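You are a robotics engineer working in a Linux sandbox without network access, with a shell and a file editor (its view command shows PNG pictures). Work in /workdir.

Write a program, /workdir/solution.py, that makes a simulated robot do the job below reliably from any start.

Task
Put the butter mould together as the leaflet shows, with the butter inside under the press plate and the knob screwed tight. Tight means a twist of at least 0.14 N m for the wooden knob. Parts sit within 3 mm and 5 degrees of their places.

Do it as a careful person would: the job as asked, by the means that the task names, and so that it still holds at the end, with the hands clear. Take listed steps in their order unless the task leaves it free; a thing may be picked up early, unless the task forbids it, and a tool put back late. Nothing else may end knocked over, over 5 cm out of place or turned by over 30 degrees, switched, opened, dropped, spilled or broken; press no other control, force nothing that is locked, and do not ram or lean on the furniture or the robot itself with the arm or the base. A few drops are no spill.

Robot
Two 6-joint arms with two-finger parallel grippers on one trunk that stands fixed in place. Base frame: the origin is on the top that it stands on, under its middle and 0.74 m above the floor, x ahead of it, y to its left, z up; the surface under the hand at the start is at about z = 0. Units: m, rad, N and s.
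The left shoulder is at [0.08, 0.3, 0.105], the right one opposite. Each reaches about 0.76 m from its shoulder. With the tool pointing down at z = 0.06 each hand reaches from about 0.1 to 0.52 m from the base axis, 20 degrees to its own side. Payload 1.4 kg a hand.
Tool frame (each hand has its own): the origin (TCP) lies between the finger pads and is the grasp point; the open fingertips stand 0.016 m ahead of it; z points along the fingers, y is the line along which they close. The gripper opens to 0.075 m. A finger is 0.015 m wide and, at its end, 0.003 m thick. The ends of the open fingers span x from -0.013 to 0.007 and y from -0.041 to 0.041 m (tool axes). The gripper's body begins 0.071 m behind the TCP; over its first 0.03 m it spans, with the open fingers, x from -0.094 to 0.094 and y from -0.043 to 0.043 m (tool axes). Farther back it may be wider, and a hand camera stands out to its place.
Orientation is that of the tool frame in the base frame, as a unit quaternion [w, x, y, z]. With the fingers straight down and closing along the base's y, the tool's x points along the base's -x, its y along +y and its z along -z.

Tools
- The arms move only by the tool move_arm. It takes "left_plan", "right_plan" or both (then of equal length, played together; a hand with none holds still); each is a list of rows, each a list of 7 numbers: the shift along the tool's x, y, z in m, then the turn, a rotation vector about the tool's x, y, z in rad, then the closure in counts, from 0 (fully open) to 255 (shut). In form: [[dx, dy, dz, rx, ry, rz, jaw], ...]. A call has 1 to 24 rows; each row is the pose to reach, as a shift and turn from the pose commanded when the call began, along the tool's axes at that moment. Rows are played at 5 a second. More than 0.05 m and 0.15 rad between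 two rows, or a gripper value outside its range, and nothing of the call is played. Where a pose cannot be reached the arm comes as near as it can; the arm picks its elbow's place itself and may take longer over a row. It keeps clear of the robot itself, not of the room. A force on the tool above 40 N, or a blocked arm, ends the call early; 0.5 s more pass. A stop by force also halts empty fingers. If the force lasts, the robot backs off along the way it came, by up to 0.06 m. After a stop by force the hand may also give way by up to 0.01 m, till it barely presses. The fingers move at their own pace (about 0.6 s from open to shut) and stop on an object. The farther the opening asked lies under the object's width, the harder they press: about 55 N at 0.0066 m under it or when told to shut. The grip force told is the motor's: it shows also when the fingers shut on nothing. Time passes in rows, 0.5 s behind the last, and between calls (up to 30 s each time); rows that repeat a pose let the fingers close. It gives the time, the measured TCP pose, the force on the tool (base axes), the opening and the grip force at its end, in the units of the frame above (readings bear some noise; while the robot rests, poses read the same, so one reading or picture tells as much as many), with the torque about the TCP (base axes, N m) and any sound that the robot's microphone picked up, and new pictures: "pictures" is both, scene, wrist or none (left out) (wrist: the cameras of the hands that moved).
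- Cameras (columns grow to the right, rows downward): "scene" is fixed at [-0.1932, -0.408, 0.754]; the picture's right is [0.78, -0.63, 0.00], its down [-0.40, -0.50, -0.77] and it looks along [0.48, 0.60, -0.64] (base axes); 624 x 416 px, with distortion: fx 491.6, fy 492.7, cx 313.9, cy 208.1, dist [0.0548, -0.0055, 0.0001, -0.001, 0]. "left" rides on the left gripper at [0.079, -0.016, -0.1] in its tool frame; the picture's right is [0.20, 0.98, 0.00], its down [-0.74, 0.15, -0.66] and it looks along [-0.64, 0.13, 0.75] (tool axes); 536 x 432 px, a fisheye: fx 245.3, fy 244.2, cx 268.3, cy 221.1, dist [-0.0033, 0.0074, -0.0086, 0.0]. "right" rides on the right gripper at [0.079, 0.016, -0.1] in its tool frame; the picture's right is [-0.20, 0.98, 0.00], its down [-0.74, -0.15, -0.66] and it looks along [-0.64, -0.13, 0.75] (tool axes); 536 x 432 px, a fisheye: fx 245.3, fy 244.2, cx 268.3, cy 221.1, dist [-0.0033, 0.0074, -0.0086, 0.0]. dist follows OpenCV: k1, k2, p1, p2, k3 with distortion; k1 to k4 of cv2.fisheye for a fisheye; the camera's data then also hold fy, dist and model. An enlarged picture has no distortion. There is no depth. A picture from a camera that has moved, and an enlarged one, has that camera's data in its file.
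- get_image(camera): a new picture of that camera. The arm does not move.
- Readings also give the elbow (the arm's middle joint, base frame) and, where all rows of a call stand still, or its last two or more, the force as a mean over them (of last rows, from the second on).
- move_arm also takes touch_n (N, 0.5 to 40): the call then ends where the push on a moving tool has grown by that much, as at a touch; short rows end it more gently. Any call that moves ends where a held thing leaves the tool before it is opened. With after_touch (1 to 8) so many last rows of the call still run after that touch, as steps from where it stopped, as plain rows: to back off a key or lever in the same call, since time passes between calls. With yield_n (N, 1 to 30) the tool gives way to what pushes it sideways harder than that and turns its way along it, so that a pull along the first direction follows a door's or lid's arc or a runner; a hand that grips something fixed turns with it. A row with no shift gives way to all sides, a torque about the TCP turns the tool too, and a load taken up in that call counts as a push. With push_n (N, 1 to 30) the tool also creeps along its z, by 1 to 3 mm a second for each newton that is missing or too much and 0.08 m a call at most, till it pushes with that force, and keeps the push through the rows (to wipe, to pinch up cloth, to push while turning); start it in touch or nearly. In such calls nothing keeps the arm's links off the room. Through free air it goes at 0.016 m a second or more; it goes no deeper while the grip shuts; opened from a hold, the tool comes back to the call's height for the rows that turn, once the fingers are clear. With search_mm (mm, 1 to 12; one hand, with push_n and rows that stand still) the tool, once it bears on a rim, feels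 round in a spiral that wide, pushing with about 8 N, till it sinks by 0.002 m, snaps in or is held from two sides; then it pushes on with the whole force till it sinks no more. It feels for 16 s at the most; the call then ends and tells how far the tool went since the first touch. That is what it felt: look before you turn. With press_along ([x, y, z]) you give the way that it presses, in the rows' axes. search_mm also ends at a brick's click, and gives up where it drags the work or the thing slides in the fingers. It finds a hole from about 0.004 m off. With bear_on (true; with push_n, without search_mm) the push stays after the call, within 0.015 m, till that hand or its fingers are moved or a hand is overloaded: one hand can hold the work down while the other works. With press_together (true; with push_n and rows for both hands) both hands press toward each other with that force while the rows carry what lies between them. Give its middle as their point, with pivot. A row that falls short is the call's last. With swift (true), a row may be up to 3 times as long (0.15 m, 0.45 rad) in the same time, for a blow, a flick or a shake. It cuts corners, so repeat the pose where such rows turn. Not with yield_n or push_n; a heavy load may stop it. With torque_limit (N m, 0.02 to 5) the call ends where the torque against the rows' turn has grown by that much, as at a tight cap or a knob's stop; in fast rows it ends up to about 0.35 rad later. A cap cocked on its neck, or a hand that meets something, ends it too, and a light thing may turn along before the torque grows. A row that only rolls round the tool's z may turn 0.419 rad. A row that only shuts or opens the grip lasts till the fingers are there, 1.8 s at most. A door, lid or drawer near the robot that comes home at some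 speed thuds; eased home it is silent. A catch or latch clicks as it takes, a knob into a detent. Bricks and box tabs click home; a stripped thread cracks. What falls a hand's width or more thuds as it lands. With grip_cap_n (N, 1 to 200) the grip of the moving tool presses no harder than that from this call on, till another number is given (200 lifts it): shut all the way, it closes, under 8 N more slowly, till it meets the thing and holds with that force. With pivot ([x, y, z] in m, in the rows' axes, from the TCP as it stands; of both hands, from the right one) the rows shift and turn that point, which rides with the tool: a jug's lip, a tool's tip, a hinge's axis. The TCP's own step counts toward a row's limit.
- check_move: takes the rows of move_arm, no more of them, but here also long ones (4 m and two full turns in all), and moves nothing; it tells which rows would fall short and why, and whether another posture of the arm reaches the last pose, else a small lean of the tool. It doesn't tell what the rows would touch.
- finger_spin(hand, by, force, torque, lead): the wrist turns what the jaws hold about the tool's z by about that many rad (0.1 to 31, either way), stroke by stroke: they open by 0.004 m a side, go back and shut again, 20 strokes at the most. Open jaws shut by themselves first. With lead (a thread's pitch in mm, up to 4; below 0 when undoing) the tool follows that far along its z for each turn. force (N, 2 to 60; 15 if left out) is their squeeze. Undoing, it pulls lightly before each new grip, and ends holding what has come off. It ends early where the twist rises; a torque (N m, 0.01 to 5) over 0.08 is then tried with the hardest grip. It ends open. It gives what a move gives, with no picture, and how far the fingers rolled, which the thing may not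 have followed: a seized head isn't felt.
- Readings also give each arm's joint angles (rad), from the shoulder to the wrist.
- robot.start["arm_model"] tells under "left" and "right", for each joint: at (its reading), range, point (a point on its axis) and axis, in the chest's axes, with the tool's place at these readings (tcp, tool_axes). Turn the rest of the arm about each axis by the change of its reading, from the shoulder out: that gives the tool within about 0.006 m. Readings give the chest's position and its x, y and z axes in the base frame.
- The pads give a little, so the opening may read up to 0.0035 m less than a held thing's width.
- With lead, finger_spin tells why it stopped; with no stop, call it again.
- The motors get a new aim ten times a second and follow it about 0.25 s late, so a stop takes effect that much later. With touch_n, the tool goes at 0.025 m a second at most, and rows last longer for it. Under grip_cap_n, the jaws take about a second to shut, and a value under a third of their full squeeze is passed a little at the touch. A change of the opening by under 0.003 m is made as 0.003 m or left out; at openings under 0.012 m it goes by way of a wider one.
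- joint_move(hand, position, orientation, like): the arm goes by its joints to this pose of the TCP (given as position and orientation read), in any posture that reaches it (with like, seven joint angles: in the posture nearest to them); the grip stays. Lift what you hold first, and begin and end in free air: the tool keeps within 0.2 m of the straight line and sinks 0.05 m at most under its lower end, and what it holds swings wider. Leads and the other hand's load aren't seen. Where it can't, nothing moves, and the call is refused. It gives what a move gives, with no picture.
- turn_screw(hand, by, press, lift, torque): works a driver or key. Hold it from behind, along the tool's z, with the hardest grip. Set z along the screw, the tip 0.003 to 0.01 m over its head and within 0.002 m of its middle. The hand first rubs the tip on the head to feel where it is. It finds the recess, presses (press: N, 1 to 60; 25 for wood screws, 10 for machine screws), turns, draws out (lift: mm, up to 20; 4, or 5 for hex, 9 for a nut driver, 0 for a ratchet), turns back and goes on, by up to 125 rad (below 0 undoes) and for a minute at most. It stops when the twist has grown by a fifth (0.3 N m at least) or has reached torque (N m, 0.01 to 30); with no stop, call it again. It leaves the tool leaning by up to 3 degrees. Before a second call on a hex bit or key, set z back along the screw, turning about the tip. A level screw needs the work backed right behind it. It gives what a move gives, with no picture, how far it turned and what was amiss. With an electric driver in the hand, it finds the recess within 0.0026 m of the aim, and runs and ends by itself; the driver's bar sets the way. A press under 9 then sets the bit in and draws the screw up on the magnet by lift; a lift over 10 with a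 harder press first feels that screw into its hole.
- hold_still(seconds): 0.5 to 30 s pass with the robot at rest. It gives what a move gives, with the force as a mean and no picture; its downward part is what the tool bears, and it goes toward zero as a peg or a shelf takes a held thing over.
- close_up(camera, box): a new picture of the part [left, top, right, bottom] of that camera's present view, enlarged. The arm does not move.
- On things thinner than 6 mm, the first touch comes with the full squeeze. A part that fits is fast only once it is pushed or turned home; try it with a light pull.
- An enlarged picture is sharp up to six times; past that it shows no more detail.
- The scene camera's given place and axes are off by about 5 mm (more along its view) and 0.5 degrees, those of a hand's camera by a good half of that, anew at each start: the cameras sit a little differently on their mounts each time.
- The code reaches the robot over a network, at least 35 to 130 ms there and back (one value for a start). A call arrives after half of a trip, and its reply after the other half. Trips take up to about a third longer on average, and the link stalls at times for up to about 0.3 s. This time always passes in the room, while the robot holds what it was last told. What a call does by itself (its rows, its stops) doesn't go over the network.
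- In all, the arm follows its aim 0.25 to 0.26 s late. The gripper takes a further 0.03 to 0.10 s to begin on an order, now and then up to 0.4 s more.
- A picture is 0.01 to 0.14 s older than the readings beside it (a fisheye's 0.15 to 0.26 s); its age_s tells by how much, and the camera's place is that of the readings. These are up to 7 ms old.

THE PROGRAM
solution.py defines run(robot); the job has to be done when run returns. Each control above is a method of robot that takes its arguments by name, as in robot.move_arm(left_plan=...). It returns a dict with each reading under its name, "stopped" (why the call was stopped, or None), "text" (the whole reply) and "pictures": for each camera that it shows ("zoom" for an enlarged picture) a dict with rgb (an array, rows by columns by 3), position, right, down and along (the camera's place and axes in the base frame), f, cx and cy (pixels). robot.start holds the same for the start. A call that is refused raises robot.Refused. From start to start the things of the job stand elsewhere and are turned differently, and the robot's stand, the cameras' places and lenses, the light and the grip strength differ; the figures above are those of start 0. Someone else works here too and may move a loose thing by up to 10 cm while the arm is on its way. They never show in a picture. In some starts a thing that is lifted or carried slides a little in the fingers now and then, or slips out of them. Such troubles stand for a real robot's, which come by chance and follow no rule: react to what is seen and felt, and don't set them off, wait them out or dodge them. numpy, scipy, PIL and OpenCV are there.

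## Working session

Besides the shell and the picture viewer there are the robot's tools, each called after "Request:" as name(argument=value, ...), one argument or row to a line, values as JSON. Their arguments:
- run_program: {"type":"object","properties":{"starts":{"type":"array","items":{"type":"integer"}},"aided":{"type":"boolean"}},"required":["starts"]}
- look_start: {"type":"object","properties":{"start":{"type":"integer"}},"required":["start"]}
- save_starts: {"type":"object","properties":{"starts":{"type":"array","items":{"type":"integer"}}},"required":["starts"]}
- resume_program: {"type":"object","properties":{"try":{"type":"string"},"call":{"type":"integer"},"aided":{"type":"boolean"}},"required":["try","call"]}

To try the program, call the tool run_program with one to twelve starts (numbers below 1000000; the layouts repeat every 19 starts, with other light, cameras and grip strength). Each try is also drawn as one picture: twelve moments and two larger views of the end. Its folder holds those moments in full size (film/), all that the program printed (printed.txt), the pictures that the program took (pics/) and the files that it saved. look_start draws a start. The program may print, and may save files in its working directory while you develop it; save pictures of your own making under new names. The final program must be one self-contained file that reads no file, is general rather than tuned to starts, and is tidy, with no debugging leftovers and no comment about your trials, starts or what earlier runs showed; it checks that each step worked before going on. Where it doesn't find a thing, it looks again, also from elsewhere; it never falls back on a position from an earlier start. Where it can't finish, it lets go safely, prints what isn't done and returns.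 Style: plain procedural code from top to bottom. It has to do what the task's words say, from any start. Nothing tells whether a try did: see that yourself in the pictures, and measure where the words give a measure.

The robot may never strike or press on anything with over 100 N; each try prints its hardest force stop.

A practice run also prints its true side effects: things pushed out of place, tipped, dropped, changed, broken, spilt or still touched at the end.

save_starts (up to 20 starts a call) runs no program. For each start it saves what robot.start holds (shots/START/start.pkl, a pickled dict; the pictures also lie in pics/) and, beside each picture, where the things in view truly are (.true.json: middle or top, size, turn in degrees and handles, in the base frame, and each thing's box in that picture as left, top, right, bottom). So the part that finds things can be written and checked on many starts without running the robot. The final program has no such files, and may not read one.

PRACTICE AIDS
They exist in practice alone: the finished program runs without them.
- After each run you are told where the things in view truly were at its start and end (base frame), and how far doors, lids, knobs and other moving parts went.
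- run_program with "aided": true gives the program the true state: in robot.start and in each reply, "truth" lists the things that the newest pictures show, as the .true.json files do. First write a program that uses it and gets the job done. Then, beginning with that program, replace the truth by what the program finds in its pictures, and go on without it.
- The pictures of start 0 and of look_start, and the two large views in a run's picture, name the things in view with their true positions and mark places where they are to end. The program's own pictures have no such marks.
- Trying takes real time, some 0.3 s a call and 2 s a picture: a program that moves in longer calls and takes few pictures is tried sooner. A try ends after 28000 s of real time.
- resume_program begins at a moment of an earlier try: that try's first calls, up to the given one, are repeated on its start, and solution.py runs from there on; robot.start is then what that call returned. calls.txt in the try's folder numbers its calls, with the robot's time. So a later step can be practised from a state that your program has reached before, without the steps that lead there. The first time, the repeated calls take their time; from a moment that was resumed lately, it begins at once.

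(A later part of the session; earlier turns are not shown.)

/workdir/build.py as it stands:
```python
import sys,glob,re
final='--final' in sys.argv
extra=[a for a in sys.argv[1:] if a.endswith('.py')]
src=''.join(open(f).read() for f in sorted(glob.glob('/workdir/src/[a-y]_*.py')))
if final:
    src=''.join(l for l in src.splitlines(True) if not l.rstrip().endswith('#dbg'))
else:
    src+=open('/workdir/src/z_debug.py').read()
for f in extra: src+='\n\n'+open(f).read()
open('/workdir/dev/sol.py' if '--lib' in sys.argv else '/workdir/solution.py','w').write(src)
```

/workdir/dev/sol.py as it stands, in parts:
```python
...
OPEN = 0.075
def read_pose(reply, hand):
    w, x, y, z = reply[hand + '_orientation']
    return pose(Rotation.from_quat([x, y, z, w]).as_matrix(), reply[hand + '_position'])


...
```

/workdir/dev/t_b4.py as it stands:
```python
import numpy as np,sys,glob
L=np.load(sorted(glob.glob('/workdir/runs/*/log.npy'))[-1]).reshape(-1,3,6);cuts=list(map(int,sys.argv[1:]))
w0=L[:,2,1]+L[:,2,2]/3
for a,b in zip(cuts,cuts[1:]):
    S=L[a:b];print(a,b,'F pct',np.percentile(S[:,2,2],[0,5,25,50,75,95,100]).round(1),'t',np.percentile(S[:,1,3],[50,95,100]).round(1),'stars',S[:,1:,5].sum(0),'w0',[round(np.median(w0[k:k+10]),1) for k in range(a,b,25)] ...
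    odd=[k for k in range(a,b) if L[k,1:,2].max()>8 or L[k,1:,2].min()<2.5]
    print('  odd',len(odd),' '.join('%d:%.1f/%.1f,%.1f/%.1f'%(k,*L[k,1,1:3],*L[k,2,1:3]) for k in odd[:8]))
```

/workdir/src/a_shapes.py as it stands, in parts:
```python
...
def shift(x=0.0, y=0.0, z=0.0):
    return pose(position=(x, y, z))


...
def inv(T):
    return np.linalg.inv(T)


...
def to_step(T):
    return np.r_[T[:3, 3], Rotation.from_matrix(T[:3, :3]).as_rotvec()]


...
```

Request:
run_program(
  starts=[31,32,33],
  aided=true,
)

```text
start 31: the program ran to its end; ended at 71 s after 60 calls; force stops 0; side effects: none; picture: runs/046_start31/film.png
truly, at the start (base frame, m): mould base middle [0.302, 0.15, 0.011], turned -17.0 degrees; mould side middle [0.209, 0.387, 0.045], turned 116.0 degrees; mould end middle [0.448, 0.383, 0.04], turned -124.0 degrees; mould clamp middle [0.238, -0.182, 0.02], turned -126.0 degrees; mould side middle [0.263, 0.413, 0.045], turned 116.0 degrees; mould end middle [0.415, 0.334, 0.04], turned -124.0 degrees; mould clamp middle [0.352, -0.345, 0.02], turned 33.0 degrees; butter block middle [0.437, -0.082, 0.029], turned -63.0 degrees; press plate middle [0.472, -0.365, 0.016], turned -133.0 degrees; wooden knob middle [0.296, -0.047, 0.019], turned -130.0 degrees; side holder middle [0.236, 0.4, 0.012], turned -64.0 degrees; butter dish middle [0.437, -0.082, 0.005], turned -63.0 degrees; end holder middle [0.431, 0.359, 0.012], turned -124.0 degrees
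truly, at the end (base frame, m): mould base middle [0.302, 0.15, 0.011], turned -17.0 degrees; mould side middle [0.209, 0.387, 0.045], turned 116.0 degrees; mould end middle [0.448, 0.383, 0.04], turned -124.0 degrees; mould clamp middle [0.238, -0.182, 0.02], turned -126.0 degrees; mould side middle [0.263, 0.413, 0.045], turned 116.0 degrees; mould end middle [0.415, 0.334, 0.04], turned -124.0 degrees; mould clamp middle [0.352, -0.345, 0.02], turned 33.0 degrees; butter block middle [0.437, -0.082, 0.029], turned -63.0 degrees; press plate middle [0.472, -0.365, 0.016], turned -133.0 degrees; wooden knob middle [0.296, -0.047, 0.019], turned -130.0 degrees; side holder middle [0.236, 0.4, 0.012], turned -64.0 degrees; butter dish middle [0.437, -0.082, 0.005], turned -63.0 degrees; end holder middle [0.431, 0.359, 0.012], turned -124.0 degrees
0 step 0.562 conc 0.78 err [-0.5 -0.2 -0.1  0.2  0.7] quantum [1.1 1.1 1.1 1.1 0.7 1.1 3.9 1.1]
1 step 0.562 conc 0.78 err [-0.5 -0.2 -0.1  0.1  0.6] quantum [1.1 1.1 1.1 1.1 0.7 1.1 3.9 1.1]

start 32: the program ran to its end; ended at 70 s after 60 calls; force stops 0; side effects: none; picture: runs/046_start32/film.png
truly, at the start (base frame, m): mould base middle [0.197, 0.01, 0.011], turned -96.0 degrees; mould side middle [0.264, 0.329, 0.045], turned 86.0 degrees; mould end middle [0.439, 0.272, 0.04], turned -81.0 degrees; mould clamp middle [0.245, -0.244, 0.02], turned 116.0 degrees; mould side middle [0.324, 0.325, 0.045], turned 86.0 degrees; mould end middle [0.449, 0.213, 0.04], turned -81.0 degrees; mould clamp middle [0.394, 0.006, 0.02], turned 78.0 degrees; butter block middle [0.432, -0.218, 0.029], turned -83.0 degrees; press plate middle [0.369, -0.408, 0.016], turned -125.0 degrees; wooden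 knob middle [0.523, -0.343, 0.019], turned 69.0 degrees; end holder middle [0.444, 0.243, 0.012], turned -81.0 degrees; butter dish middle [0.432, -0.218, 0.005], turned -83.0 degrees; side holder middle [0.294, 0.327, 0.012], turned -94.0 degrees; scrubbing brush middle [0.71, 0.473, 0.042], turned -96.0 degrees; leaflet middle [0.659, 0.009, 0.133], turned -88.0 degrees
truly, at the end (base frame, m): mould base middle [0.197, 0.01, 0.011], turned -96.0 degrees; mould side middle [0.264, 0.329, 0.045], turned 86.0 degrees; mould end middle [0.439, 0.272, 0.04], turned -81.0 degrees; mould clamp middle [0.245, -0.244, 0.02], turned 116.0 degrees; mould side middle [0.324, 0.325, 0.045], turned 86.0 degrees; mould end middle [0.449, 0.213, 0.04], turned -81.0 degrees; mould clamp middle [0.394, 0.006, 0.02], turned 78.0 degrees; butter block middle [0.432, -0.218, 0.029], turned -83.0 degrees; press plate middle [0.369, -0.408, 0.016], turned -125.0 degrees; wooden knob middle [0.523, -0.343, 0.019], turned 69.0 degrees; end holder middle [0.444, 0.243, 0.012], turned -81.0 degrees; butter dish middle [0.432, -0.218, 0.005], turned -83.0 degrees; side holder middle [0.294, 0.327, 0.012], turned -94.0 degrees; scrubbing brush middle [0.71, 0.473, 0.042], turned -96.0 degrees; leaflet middle [0.659, 0.009, 0.133], turned -88.0 degrees
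0 step 1.022 conc 0.89 err [-0.5 -0.3 -0.1  0.1  0.5] quantum [1.  1.  1.  1.  1.  0.9 4.3 1. ]
1 step 1.022 conc 0.89 err [-0.5 -0.3 -0.1  0.1  0.5] quantum [1.  1.  1.  1.  1.  0.9 4.3 1. ]

start 33: the program ran to its end; ended at 68 s after 60 calls; force stops 0; side effects: none; picture: runs/046_start33/film.png
truly, at the start (base frame, m): mould base middle [0.236, 0.087, 0.011], turned -176.0 degrees; mould side middle [0.223, 0.303, 0.045], turned 121.0 degrees; mould end middle [0.441, 0.257, 0.04], turned -79.0 degrees; mould clamp middle [0.485, 0.053, 0.02], turned -170.0 degrees; mould side middle [0.274, 0.333, 0.045], turned 121.0 degrees; mould end middle [0.453, 0.198, 0.04], turned -79.0 degrees; mould clamp middle [0.181, -0.14, 0.02], turned -82.0 degrees; butter block middle [0.47, -0.11, 0.029], turned -90.0 degrees; press plate middle [0.376, -0.323, 0.016], turned -40.0 degrees; wooden knob middle [0.622, -0.159, 0.019], turned -86.0 degrees; end holder middle [0.447, 0.228, 0.012], turned -79.0 degrees; side holder middle [0.248, 0.318, 0.012], turned -59.0 degrees; butter dish middle [0.47, -0.11, 0.005], turned -90.0 degrees; leaflet middle [0.664, 0.13, 0.133], turned -84.0 degrees; scrubbing brush middle [0.71, 0.573, 0.042], turned -96.0 degrees
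truly, at the end (base frame, m): mould base middle [0.236, 0.087, 0.011], turned -176.0 degrees; mould side middle [0.223, 0.303, 0.045], turned 121.0 degrees; mould end middle [0.441, 0.257, 0.04], turned -79.0 degrees; mould clamp middle [0.485, 0.053, 0.02], turned -170.0 degrees; mould side middle [0.274, 0.333, 0.045], turned 121.0 degrees; mould end middle [0.453, 0.198, 0.04], turned -79.0 degrees; mould clamp middle [0.181, -0.14, 0.02], turned -82.0 degrees; butter block middle [0.47, -0.11, 0.029], turned -90.0 degrees; press plate middle [0.376, -0.323, 0.016], turned -40.0 degrees; wooden knob middle [0.622, -0.159, 0.019], turned -86.0 degrees; end holder middle [0.447, 0.228, 0.012], turned -79.0 degrees; side holder middle [0.248, 0.318, 0.012], turned -59.0 degrees; butter dish middle [0.47, -0.11, 0.005], turned -90.0 degrees; leaflet middle [0.664, 0.13, 0.133], turned -84.0 degrees; scrubbing brush middle [0.71, 0.573, 0.042], turned -96.0 degrees
0 step 1.020 conc 0.96 err [-0.5 -0.2 -0.1  0.1  0.5] quantum [1.1 1.  1.  1.  1.  1.1 4.  1.1]
1 step 1.020 conc 0.96 err [-0.5 -0.2 -0.1  0.1  0.5] quantum [1.1 1.  1.  1.  1.  1.1 4.  1.1]
```

```bash
cd /workdir; cat > dev/x_b4.py <<'E'
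H='right'
def run(robot):
    aim=[read_pose(robot.start,H)];home=aim[0];T=[robot.start['clock']];log=[]
    def mv(rows,ops,**k):
        jaws=[round(255*(1-op/OPEN)) for op in ops]
        r=robot.move_arm(**{H+'_plan':[[*map(float,to_step(inv(aim[0])@X)),jaw] for X,jaw in zip(rows,jaws)]},**k)
        aim[0]=read_pose(r,H) if r['stopped'] else rows[-1]
        log.append((75*(1-jaws[-1]/255),r[H+'_width']*1e3,r[H+'_finger_force'],r['clock']-T[0],len(rows),bool(r['stopped'])));T[0]=r['clock']
        return r
    def g(op,n=2,**k): return mv([home]*n,[op]*n,**k)
    rng=np.random.default_rng(0);w0=49.6
    for mode in ['moving']*200+['still']*100:
        r=g((w0+rng.uniform(15,22))*1e-3)
        op=(w0-2.5)*1e-3
        mv([home@shift(.001*(mode=='moving')),home,home],[op,op+.0009,op+.0009])
        r=mv([shift(z=z)@home for z in (.004,.008,.004,0,0)],[op+.0009]*5)
        w,f=r[H+'_width']*1e3,r[H+'_finger_force']
        if f<1: w0=min(w0,w+.3)-.1
    np.save('log.npy',np.array(log));g(.06)
E
python3 build.py dev/x_b4.py
```

```text
(no output)
```

Request:
resume_program(
  try="040_start33",
  call=223,
)

```text
start 33: the program ran to its end; ended at 1614 s after 901 calls; force stops 0; side effects: bm butter broken; picture: runs/047_start33/film.png
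truly, at the start (base frame, m): mould base middle [0.236, 0.087, 0.011], turned -176.0 degrees; mould side middle [0.223, 0.303, 0.045], turned 121.0 degrees; mould end middle [0.441, 0.257, 0.04], turned -79.0 degrees; mould clamp middle [0.485, 0.053, 0.02], turned -170.0 degrees; mould side middle [0.274, 0.333, 0.045], turned 121.0 degrees; mould end middle [0.453, 0.198, 0.04], turned -79.0 degrees; mould clamp middle [0.181, -0.14, 0.02], turned -82.0 degrees; butter block middle [0.47, -0.11, 0.029], turned -90.0 degrees; press plate middle [0.376, -0.323, 0.016], turned -40.0 degrees; wooden knob middle [0.622, -0.159, 0.019], turned -86.0 degrees; end holder middle [0.447, 0.228, 0.012], turned -79.0 degrees; side holder middle [0.248, 0.318, 0.012], turned -59.0 degrees; butter dish middle [0.47, -0.11, 0.005], turned -90.0 degrees; leaflet middle [0.664, 0.13, 0.133], turned -84.0 degrees; scrubbing brush middle [0.71, 0.573, 0.042], turned -96.0 degrees
truly, at the end (base frame, m): mould base middle [0.236, 0.087, 0.011], turned -176.0 degrees; mould side middle [0.239, 0.052, 0.047], turned 4.0 degrees; mould end middle [0.302, 0.092, 0.052], turned -176.0 degrees; mould clamp middle [0.151, 0.081, 0.072], turned -176.0 degrees; mould side middle [0.234, 0.122, 0.047], turned -176.0 degrees; mould end middle [0.17, 0.083, 0.052], turned -176.0 degrees; mould clamp middle [0.322, 0.093, 0.072], turned 4.0 degrees; butter block middle [0.468, -0.156, 0.029], turned -90.0 degrees; press plate middle [0.376, -0.323, 0.016], turned -40.0 degrees; wooden knob middle [0.622, -0.159, 0.019], turned -86.0 degrees; butter dish middle [0.469, -0.136, 0.005], turned -90.0 degrees; side holder middle [0.248, 0.318, 0.012], turned -59.0 degrees; leaflet middle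 [0.664, 0.13, 0.133], turned -84.0 degrees; end holder middle [0.447, 0.228, 0.012], turned -79.0 degrees
```

```bash
cd /workdir; python3 dev/t_b4.py 0 200 300
```

```text
0 200 F pct [ 0.   0.2  1.9  2.7  4.8 41.9 48.1] t [1.2 1.7 2. ] stars [0. 2.] w0 [np.float64(45.0), np.float64(36.2), np.float64(29.8), np.float64(25.2), np.float64(25.1), np.float64(25.3), np.float64(25.3), np.float64(25.5)]
  odd 134 2:47.6/0.1,47.6/0.3 3:45.6/0.2,45.6/0.1 4:43.9/2.4,43.9/2.6 5:44.2/1.7,44.2/2.0 6:44.2/1.8,44.2/2.3 8:44.5/2.0,44.5/1.8 9:43.9/2.4,43.9/2.8 10:44.5/1.8,44.5/0.1
200 300 F pct [ 4.4  6.3  7.   7.8 11.6 47.3 48. ] t [1.4 1.6 2.1] stars [0. 0.] w0 [np.float64(26.4), np.float64(26.0), np.float64(26.2), np.float64(26.0)]
  odd 50 200:23.5/8.4,23.5/8.3 201:23.1/10.3,23.1/10.7 203:22.1/45.7,22.1/46.1 205:23.5/8.8,23.5/9.2 207:22.1/46.4,22.1/47.1 209:23.5/9.5,23.5/9.7 211:22.1/47.5,22.1/47.2 213:23.5/8.7,23.5/9.2
```

```bash
cd /workdir; cat > dev/x_b4.py <<'E'
H='right'
def run(robot):
    aim=[read_pose(robot.start,H)];home=aim[0];T=[robot.start['clock']];log=[]
    def mv(rows,ops,**k):
        jaws=[round(255*(1-op/OPEN)) for op in ops]
        r=robot.move_arm(**{H+'_plan':[[*map(float,to_step(inv(aim[0])@X)),jaw] for X,jaw in zip(rows,jaws)]},**k)
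        aim[0]=read_pose(r,H) if r['stopped'] else rows[-1]
        log.append((75*(1-jaws[-1]/255),r[H+'_width']*1e3,r[H+'_finger_force'],r['clock']-T[0],len(rows),bool(r['stopped'])));T[0]=r['clock']
        return r
    def g(op,n=2,**k): return mv([home]*n,[op]*n,**k)
    rng=np.random.default_rng(0);w0=49.6
    for k,depth in enumerate([3.1]*200+[3.7]*200):
        r=g((w0+rng.uniform(6,22))*1e-3)
        op=(w0-depth)*1e-3;g(op)
        r=mv([shift(z=z*(k%8==0))@home for z in (.004,.008,.004,0,0)],[op]*5)
        w,f=r[H+'_width']*1e3,r[H+'_finger_force']
        if f<1: w0=min(w0,w+.3)-.1
    np.save('log.npy',np.array(log));g(.06)
E
python3 build.py dev/x_b4.py
```

```text
(no output)
```

Request:
resume_program(
  try="040_start33",
  call=223,
)

```text
start 33: the program ran to its end; ended at 1960 s after 1201 calls; force stops 0; side effects: bm butter broken; picture: runs/048_start33/film.png
truly, at the start (base frame, m): mould base middle [0.236, 0.087, 0.011], turned -176.0 degrees; mould side middle [0.223, 0.303, 0.045], turned 121.0 degrees; mould end middle [0.441, 0.257, 0.04], turned -79.0 degrees; mould clamp middle [0.485, 0.053, 0.02], turned -170.0 degrees; mould side middle [0.274, 0.333, 0.045], turned 121.0 degrees; mould end middle [0.453, 0.198, 0.04], turned -79.0 degrees; mould clamp middle [0.181, -0.14, 0.02], turned -82.0 degrees; butter block middle [0.47, -0.11, 0.029], turned -90.0 degrees; press plate middle [0.376, -0.323, 0.016], turned -40.0 degrees; wooden knob middle [0.622, -0.159, 0.019], turned -86.0 degrees; end holder middle [0.447, 0.228, 0.012], turned -79.0 degrees; side holder middle [0.248, 0.318, 0.012], turned -59.0 degrees; butter dish middle [0.47, -0.11, 0.005], turned -90.0 degrees; leaflet middle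 [0.664, 0.13, 0.133], turned -84.0 degrees; scrubbing brush middle [0.71, 0.573, 0.042], turned -96.0 degrees
truly, at the end (base frame, m): mould base middle [0.236, 0.087, 0.011], turned -176.0 degrees; mould side middle [0.239, 0.052, 0.047], turned 4.0 degrees; mould end middle [0.302, 0.092, 0.052], turned -176.0 degrees; mould clamp middle [0.151, 0.081, 0.072], turned -176.0 degrees; mould side middle [0.234, 0.122, 0.047], turned -176.0 degrees; mould end middle [0.17, 0.083, 0.052], turned -176.0 degrees; mould clamp middle [0.322, 0.093, 0.072], turned 4.0 degrees; butter block middle [0.47, -0.135, 0.029], turned -90.0 degrees; press plate middle [0.376, -0.323, 0.016], turned -40.0 degrees; wooden knob middle [0.622, -0.159, 0.019], turned -86.0 degrees; butter dish middle [0.471, -0.115, 0.005], turned -90.0 degrees; side holder middle [0.248, 0.318, 0.012], turned -59.0 degrees; leaflet middle [0.664, 0.13, 0.133], turned -84.0 degrees; end holder middle [0.447, 0.228, 0.012], turned -79.0 degrees
```

```bash
cd /workdir; python3 dev/t_b4.py 0 200 400 | sed 's/np.float64//g'
```

```text
0 200 F pct [4.7 4.9 5.2 5.4 5.7 6.1 8.9] t [1.2 1.4 1.5] stars [0. 0.] w0 [(49.6), (49.4), (49.4), (49.4), (49.4), (49.4), (49.5), (49.4)]
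  odd 3 0:46.9/8.4,46.9/8.2 1:46.9/8.0,46.9/8.1 2:46.9/8.6,46.9/8.9
200 400 F pct [0.  1.6 5.  5.4 5.7 7.1 8.9] t [1.2 1.4 1.9] stars [8. 0.] w0 [(48.3), (43.0), (40.0), (31.0), (30.9), (31.0), (31.0), (31.0)]
  odd 29 202:46.9/7.6,46.9/8.9 208:45.9/8.0,45.6/8.1 214:45.6/0.0,45.6/0.0 215:42.2/2.6,42.2/2.4 216:42.5/1.4,42.5/2.5 218:42.5/2.2,42.5/2.0 221:42.5/1.6,42.5/1.8 223:42.5/1.8,42.5/1.6
```

```bash
cd /workdir; ls; wc -l src/*
```

```text
build.py
dev
ed.py
mont.py
pics
runs
shots
solution.py
src
src_ctx3
start0
tr.py
  257 src/a_shapes.py
  297 src/b_vision.py
   90 src/c_arm.py
  364 src/d_plan.py
  142 src/e_move.py
  339 src/f_survey.py
  395 src/g_task.py
   70 src/z_debug.py
 1954 total
```

```bash
cd /workdir; cat src/g_task.py
```

```text
# ---------------------------------------------------------------- picking up

def in_plane(T):
    """The share of a small step in the tool frame that a part can make between the fingers."""
    return from_step(to_step(T) * (1, 0, 1, 0, 1, 0))


def squeeze(world, arm, part, grasp):
    """Shuts the fingers on a part, on the butter only as far as it takes to carry it; tells whether they hold it."""
    if part.kind != 'butter':
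        set_fingers(world, arm, 0, grip_cap_n=200)
        print('  width', arm.width, arm.force)  #dbg
        return abs(arm.width - grasp.width + 0.001) < 0.0035
    for depth in (0.002, 0.0032, 0.0044, 0.0056):
        set_fingers(world, arm, grasp.width + 0.005)
        set_fingers(world, arm, grasp.width - depth)
        print('  width', arm.width, arm.force)  #dbg
        if arm.force > 2.3:
            return True
    return False


def take(world, arm, part, grasp):
    """Brings the open fingers round a part by sight, and shuts them on it."""
    arm.opening = grasp.opening
    hover, goal = grasp.skew @ grasp.hover, grasp.skew @ grasp.pose
    settle(world, arm, way_to(arm, part.pose @ hover))
    for attempt in range(3):
        view = close_view(world, arm, part)
        if not attempt:
            check_ends(world, view, part.on if part.on and part.on is not world.mould else part)
        if part.on:
            refit(world, view, part.on)
        if not refit(world, view, part):
            raise lose(part)
        if not part.checked and turned_otherwise(world, view, part):
            raise Trouble(f'the {part.kind} lies another way round')
        if np.linalg.norm((part.pose @ hover - hand_pose(arm))[:3, 3]) < 0.004:
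            break
        settle(world, arm, part.pose @ hover, 0.008)
    way = sweep(part.pose @ grasp.skew, grasp)
    feel(world, arm, way)
    if refit(world, close_view(world, arm, part), part):
        _, aside, ahead = (inv(hand_pose(arm)) @ part.pose @ goal)[:3, 3]
        print('  short', mmdeg(inv(hand_pose(arm)) @ part.pose @ goal), end='')  #dbg
        if abs(aside) > 0.0015 or ahead > 0.002:
            feel(world, arm, part.pose @ goal)
        print('  then', mmdeg(inv(hand_pose(arm)) @ part.pose @ goal), 'skew %.1f' % np.linalg.norm(to_step(grasp.skew)[3:]))  #dbg
        grip = in_plane(inv(hand_pose(arm)) @ part.pose @ grasp.pose) @ inv(grasp.pose)
        if squeeze(world, arm, part, grasp):
            arm.holds, arm.grasp, arm.grip = part, grasp, grip
            part.on = part.floor = None
            return
        set_fingers(world, arm, grasp.opening)
    feel(world, arm, way[::-1])
    raise lose(part)


def see_load(world, arm):
    """Measures how the part sits in the hand, where it may have slid; gives the view."""
    part = arm.holds
    view = look(world, arm)
    hand = hand_pose(arm)
    guess = hand @ in_plane(arm.grip @ arm.grasp.pose) @ inv(arm.grasp.pose)
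    points = moved(guess, part.shape['point'])
    reach = moved(arm.grip, part.shape['point'])[:, 0]
    enlarge(world, view, points[reach > reach.max() - 0.02])
    enlarge(world, view, points[reach > 0], 220)
    across = abs(arm.grip[1, :3]) > 0.7
    doubt = spread(np.where(across, 0.5, 3), np.where(across, 3, 0.3))
    keep('load', view, part.kind, guess, standing(world, part))  #dbg
    slides = [np.zeros(6)] + [spread((x, 0, z), (0, tilt, 0)) for x, z, tilt in
                              ((8, 0, 0), (-8, 0, 0), (0, 8, 0), (0, 0, 8), (0, 0, -8))]
    fits = [fit(view, part.shape, hand @ from_step(slide) @ inv(hand) @ guess, doubt, standing(world, part)) for slide in slides]
    found = fits[np.argmax([found['match'] + weakest(found) + 0.1 * (k == 0) for k, found in enumerate(fits)])]
    print('  load %.2f' % found['match'], '' if found is fits[0] else 'SLID(%.2f)' % fits[0]['match'], mmdeg(inv(hand) @ found['pose'] @ arm.grasp.pose), end='')  #dbg
    relocate(world, part, found['pose'])
    return view


def unclench(world, arm):
    """Opens fingers that a broken-off step has left shut on something that is not to be carried."""
    if not arm.holds and arm.force > 1.2:
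        set_fingers(world, arm, min(OPEN, arm.width + 0.01))


def let_go(world, arm, room=0.014):
    """Opens the fingers by this much and draws them off the part."""
    arm.holds = None
    set_fingers(world, arm, min(OPEN, arm.width + room))
    away = (hand_pose(arm) @ inv(arm.grasp.pose))[:3, :3] @ (arm.grasp.hover - arm.grasp.pose)[:3, 3]
    feel(world, arm, [lifted(arm, shift(*share * away) @ hand_pose(arm), 0) for share in np.linspace(0.15, 1.1, 7)])


def hand_over(world, plan):
    """Holds the part out, and lets the other hand take it from the top."""
    giver, part = plan.arm, plan.arm.holds
    follow(world, giver, way_to(giver, plan.meeting @ inv(giver.grip)))
    see_load(world, giver)
    settle(world, giver, plan.meeting @ inv(giver.grip), 0.008)
    take(world, partner(world, giver), part, plan.second)
    let_go(world, giver, 0.02)
    rest(world, giver)


# ---------------------------------------------------------------- putting down

def see_work(world, arm, place):
    """Measures the held part and the mould in one view; gives the part's pose against its place."""
    view = see_load(world, arm)
    if not refit(world, view, world.mould):
        raise lose(world.mould)
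    off = inv(world.mould.pose @ place) @ arm.holds.pose
    print(' off', mmdeg(off), true_height(world, arm.holds, place))  #dbg
    keep('work', view, arm.holds.kind, world.mould.shape, world.mould.pose, place, arm.holds.pose, world.robot.truth)  #dbg
    snap(view, [(arm.holds.shape, arm.holds.pose), (world.mould.shape, world.mould.pose)], 'work_' + arm.holds.kind)  #dbg
    return off


def line_up(world, arm, place, start):
    """Brings the held part to the start of its way in, by sight."""
    corners = arm.holds.shape['corners']
    for _ in range(3):
        goal = within_reach(world, arm, place, start)[0]
        settle(world, arm, world.mould.pose @ place @ goal @ inv(arm.grip), 0.005)
        if abs(moved(see_work(world, arm, place), corners) - moved(goal, corners)).max() < 0.004:
            return


def ease(world, arm, place, poses):
    """Takes the held part through poses against its place."""
    feel(world, arm, world.mould.pose @ place @ within_reach(world, arm, place, poses) @ inv(arm.grip))


def proud(part, off):
    """How high (mm) the highest corner of a part stands over its place."""
    corners = part.shape['corners']
    return (moved(off, corners) - corners)[:, 2].max() / MM


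def sinking(top, bottom):
    """The poses, row by row, of a part that is lowered in its guides with a slight shake."""
    rows = np.arange(1, 19)
    return flat(0.7 * MM * np.sin(rows * np.pi / 2), MM * np.sin(rows * np.pi / 3), np.interp(rows, (0, 15), (top, bottom)), 0)


def insert(world, arm, place):
    """Feels the held part into its place, and lets go of it."""
    part = arm.holds
    _, found_way, bottom, _ = HEIGHTS[part.kind]
    way = entry(part, arm.grasp.pose)
    over = within_reach(world, arm, place, shift(z=0.005) @ way[0])[0]
    follow(world, arm, way_to(arm, world.mould.pose @ place @ over @ inv(arm.grip)))
    see_work(world, arm, place)
    for aside in (0, 0, 1, -1, 1.5, -1.5):
        line_up(world, arm, place, way[0])
        ease(world, arm, place, shift(y=aside * MM) @ way)
        off = see_work(world, arm, place)
        print('TRIAL', part.kind, proud(part, off) < found_way, '%.1f' % proud(part, off), mmdeg(off), true_height(world, part, place))  #dbg
        if proud(part, off) < found_way:
            if way[-1, 2, 3] > (bottom + 1) * MM:
                ease(world, arm, place, sinking(way[-1, 2, 3], bottom * MM))
            let_go(world, arm, 0.006 if part.kind == 'clamp' else 0.01)
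            part.pose, part.on = shift(z=0.008 * (part.kind == 'knob')) @ world.mould.pose @ place, world.mould
            return
        follow(world, arm, lifted(arm, hand_pose(arm), max(way[0, 2, 3] + 0.002 - off[2, 3], 0)), 0.005)
    raise Trouble(f'the {part.kind} does not go into its place')


def set_down(world, arm):
    """Stands the held part on a free spot, or lays it there if it is not held for that."""
    part, grasp = arm.holds, arm.grasp
    rest(world, partner(world, arm))
    held_side_up = max(QUARTER_TURNS, key=lambda R: R[2] @ (grasp.hover - grasp.pose)[:, 3])
    for lying in (np.eye(4), levelled(part, held_side_up, 0)):
        spots, onward = free_spots(world, part, lying)
        index = cheapest(effort(world, spots, [grasp])[HANDS.index(arm.hand), 0] + onward,
                         lambda k: has_room(world, part, spots[k], grasp, grasp.opening))
        if index:
            spot = spots[index]
            follow(world, arm, way_to(arm, shift(z=0.02) @ spot @ inv(arm.grip)))
            see_load(world, arm)
            settle(world, arm, shift(z=0.012) @ spot @ inv(arm.grip), 0.005)
            feel(world, arm, straight(shift(z=0.012), shift(z=-0.004), 9) @ spot @ inv(arm.grip))
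            let_go(world, arm)
            part.pose, part.floor, part.checked = righted(part, levelled(part, spot, 0)), 0.0, False
            print('\nSET DOWN', part.kind, spot[:3, 3] * 1e3, true_near(world, part, spot))  #dbg
            return
    raise Trouble(f'there is no room to set the {part.kind} down')


def lower_till_touch(world, arm):
    """Lowers the held part till it bears on what lies under it."""
    height = moved(arm.holds.pose, arm.holds.shape['corners'])[:, 2].min()
    way = straight(hand_pose(arm), shift(z=-height) @ hand_pose(arm), 20)
    play(world, arm, paced(arm, readings_at(arm, way), 0.005), touch_n=10)


def bring(world, part):
    """Takes a part to one of its places, or else into the hand that is to stand it up elsewhere."""
    plan = plan_move(world, part, [0]) or plan_move(world, part, [0.2, -0.2]) or plan_move(world, part, [0.4, -0.4])
    if not plan:
        part.lost = True
        raise Trouble(f'neither hand can get at the {part.kind}')
    arm = plan.arm
    print('pick', part.kind, arm.hand, 'pitch %.1f' % np.arccos(-.9999 * (part.pose @ plan.grasp.pose)[2, 2]), 'width', plan.grasp.width, 'handover' if plan.second else 'relay' if plan.place is None else '')  #dbg
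    rest(world, partner(world, arm))
    take(world, arm, part, plan.grasp)
    follow(world, arm, lifted(arm, hand_pose(arm), 0.02), 0.005)
    if plan.second:
        hand_over(world, plan)
    if plan.place is not None:
        insert(world, arm, plan.place)


def inspect(world, arm, part, place):
    """Measures a part that lies at its place; gives its pose against that place."""
    view = close_view(world, arm, part)
    enlarge(world, view, part.pose[:3, 3], 250)
    part.on, part.floor = world.mould, None
    if not refit(world, view, world.mould):
        raise lose(world.mould)
    loose = part.kind in ('side', 'knob')
    doubt = spread((2, 1.5, 3), (1, 2, 0.7)) if loose else spread((0.1, 1, 3), (0.3, 0.3, 0.7))
    guess = part.pose if loose else shift(z=(part.pose - world.mould.pose @ place)[2, 3]) @ world.mould.pose @ place
    found = fit(view, part.shape, guess, doubt, standing(world, part))
    off = inv(world.mould.pose @ place) @ found['pose']
    print('\nINSPECT', part.kind, '%.2f' % found['match'], found['count'], '%.1f' % proud(part, off), mmdeg(off), true_height(world, part, place))  #dbg
    keep('insp', view, part.kind, world.mould.shape, world.mould.pose, place, part.pose, world.robot.truth)  #dbg
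    snap(view, [(part.shape, found['pose']), (world.mould.shape, world.mould.pose)], 'insp_' + part.kind)  #dbg
    if found['match'] < SEEN:
        raise lose(part)
    part.pose = found['pose']
    if part.kind == 'side' and turned_otherwise(world, view, part):
        raise Trouble('the side stands the wrong way round')
    return off


# ---------------------------------------------------------------- screwing the knob on

PITCH = 0.00125
TWIST = 0.3  # N m: well over what counts as tight, and well under what turns the mould on the table
STEP = 0.13


def longest_stroke(world, knob):
    """The arm, and the hand's poses against the knob, that turn it clockwise by the most at a time."""
    best = (0, None, None)
    grasps = [grasp for grasp in usual_grasps(knob) if grasp.pose[1, 1] > 0.999]
    for arm, grasp in itertools.product(world.arms, grasps):
        poses = turn(2, -np.arange(0, 4 * np.pi, STEP)) @ grasp.pose
        room = slack(arm, flat(*knob.pose[:2, 3], world.mould.pose[2, 3] + 0.102, 0) @ poses)
        for fine, rows in itertools.groupby(range(len(poses)), (room > 0.05).item):
            rows = list(rows)[:25]
            worth = fine * len(rows) * (1 - 0.5 * np.arccos(-grasp.pose[2, 2]))
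            if worth > best[0]:
                best = (worth, arm, poses[rows])
    if best[0] < 4:
        raise Trouble('neither hand can turn the knob')
    return best[1:]


def screw(world, knob, place):
    """Turns the knob down its stud, stroke by stroke, till it is tight."""
    arm, stroke = longest_stroke(world, knob)
    print('stroke', arm.hand, len(stroke), np.arccos(-stroke[0, 2, 2]))  #dbg
    rest(world, partner(world, arm))
    arm.opening = 0.05
    at, stops = len(stroke) // 2, 0
    settle(world, arm, way_to(arm, lifted(arm, flat(*knob.pose[:3, 3], 0) @ stroke[at], 0.04)))
    height = inspect(world, arm, knob, place)[2, 3]
    seat = flat(*knob.pose[:2, 3], (world.mould.pose @ place)[2, 3], 0)
    follow(world, arm, shift(z=height) @ seat @ stroke[at], 0.008)
    for _ in range(round(110 / (STEP * len(stroke)))):
        poses = shift(z=height) @ seat @ stroke
        follow(world, arm, poses[at::-1])
        set_fingers(world, arm, 0, grip_cap_n=35)
        if abs(arm.width - 0.031) > 0.005:
            set_fingers(world, arm, 0.05)
            break
        if stops:
            poses = np.vstack([between(arm, a, b, 0.045) for a, b in zip(poses[:6], poses[1:])])
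        reply = play(world, arm, forward(arm, readings_at(arm, shift(z=-0.002) @ poses[1:])), torque_limit=TWIST)
        at = np.argmin(abs(joints_at(arm, seat @ stroke)[:, 5] - arm.joints[5]))
        set_fingers(world, arm, 0.05)
        height = max(0, height - at * STEP / (2 * np.pi) * PITCH)
        stops = stops + 1 if 'torque' in (reply['stopped'] or '') else 0
        print('  turned', at, stops, '%.1f' % (height / MM), reply[arm.hand + '_ft_torque'])  #dbg
        if stops == 2:
            break
    follow(world, arm, [lifted(arm, hand_pose(arm), rise) for rise in (0.015, 0.03, 0.04)], 0.006)
    knob.pose = shift(z=height) @ seat
    if proud(knob, inspect(world, arm, knob, place)) > 3 or stops < 2:
        raise Trouble('the knob is not tight')


# ---------------------------------------------------------------- the job

def accept(world, part):
    """If a part lies at one of its places, checks it from near, and makes it a piece of the mould if it is home."""
    places, corners = turns_of(world, part.kind), part.shape['corners']
    gaps = np.linalg.norm(moved(world.mould.pose @ places, corners) - moved(part.pose, corners), axis=-1).max(1)
    if gaps.min() > 0.015 or part.kind == 'clamp' and not part.on:
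        return False
    place = places[gaps.argmin()]
    arm = min(world.arms, key=lambda arm: np.linalg.norm((hand_pose(arm) - part.pose)[:3, 3]))
    if np.linalg.norm((hand_pose(arm) - part.pose)[:2, 3]) > 0.03 or not part.on:
        grasps = usual_grasps(part)
        costs = effort(world, world.mould.pose @ place, [SimpleNamespace(pose=g.pose, hover=g.pose) for g in grasps])
        a, g, _ = np.unravel_index(costs.argmin(), costs.shape)
        arm = world.arms[a]
        rest(world, partner(world, arm))
        follow(world, arm, way_to(arm, lifted(arm, part.pose @ grasps[g].pose, CARRY + 0.01, hand_points(arm.width))))
    off = inspect(world, arm, part, place)
    if proud(part, off) > HEIGHTS[part.kind][3] or np.hypot(*off[:2, 3]) > 0.012:
        return False
    if part.kind == 'knob':
        screw(world, part, place)
    if part.kind == 'plate':
        world.places['knob'] = [shift(*(place @ off)[:2, 3]) @ PLACES['knob'][0]]
    world.things = [thing for thing in world.things if thing is not part]
    world.places[part.kind] = [T for T in world.places[part.kind] if np.linalg.norm((T - place)[:3, 3]) > 0.01]
    world.mould.shape = combined([(world.mould.shape, np.eye(4)), (part.shape, place @ shift(*off[:2, 3]))])
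    return True


def next_step(world, kind):
    """Does the next thing that it takes to get a part of this kind into the mould."""
    part = next(thing for thing in world.things if thing.kind == kind)
    holders = [arm for arm in world.arms if arm.holds]
    for arm in world.arms:
        unclench(world, arm)
    if world.mould.lost:
        seek(world, world.mould)
    elif holders:
        set_down(world, holders[0])
    elif part.lost:
        seek(world, part)
    elif not accept(world, part):
        bring(world, part)


def went_well(step, world, *arguments):
    """Carries out a step; tells whether it went through."""
    try:
        step(world, *arguments)
    except (Trouble, world.robot.Refused, np.linalg.LinAlgError) as trouble:
        print(f'Trouble: {trouble}.')
        world.troubles += 1
        checkpoint(world, 'trouble%d' % world.robot.n, quiet=True) if hasattr(world.robot, 'n') else 0  #dbg
        return False
    return True


def assemble(world):
    """Puts the parts in, in the leaflet's order; gives up on a part after too many tries."""
    for kind in PLACES:
        for left in range(len(world.places[kind]), 0, -1):
            world.troubles = 0
            checkpoint(world, kind + str(left), quiet=True)  #dbg
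            for step in itertools.count():
                if len(world.places[kind]) < left:
                    break
                if world.troubles > LIMIT[0]: raise Trouble('limit')  #dbg
                if world.troubles > 10 or step > 30:
                    raise Trouble(f'the {kind} could not be put in')
                went_well(next_step, world, kind)


def stand_down(world):
    """Leaves both hands empty and out of the way."""
    for arm in world.arms:
        for step in (set_down, set_down, lower_till_touch, let_go):
            if arm.holds:
                went_well(step, world, arm)
        went_well(unclench, world, arm)
        went_well(rest, world, arm)


def make_world(robot):
    return SimpleNamespace(robot=robot, arms=[make_arm(robot.start, hand) for hand in HANDS], things=[],
                           places=dict(PLACES), troubles=0)


def run(robot):
    robot = Counted(robot)  #dbg
    world = make_world(robot)
    if went_well(survey, world) or went_well(survey, world):
        take_stock(world)
        went_well(assemble, world)
    stand_down(world)
    undone = [f'{kind} ({len(places)})' for kind, places in world.places.items() if places]
    print('Not done: ' + ', '.join(undone) if undone else 'The mould is together and the knob is tight.')
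```

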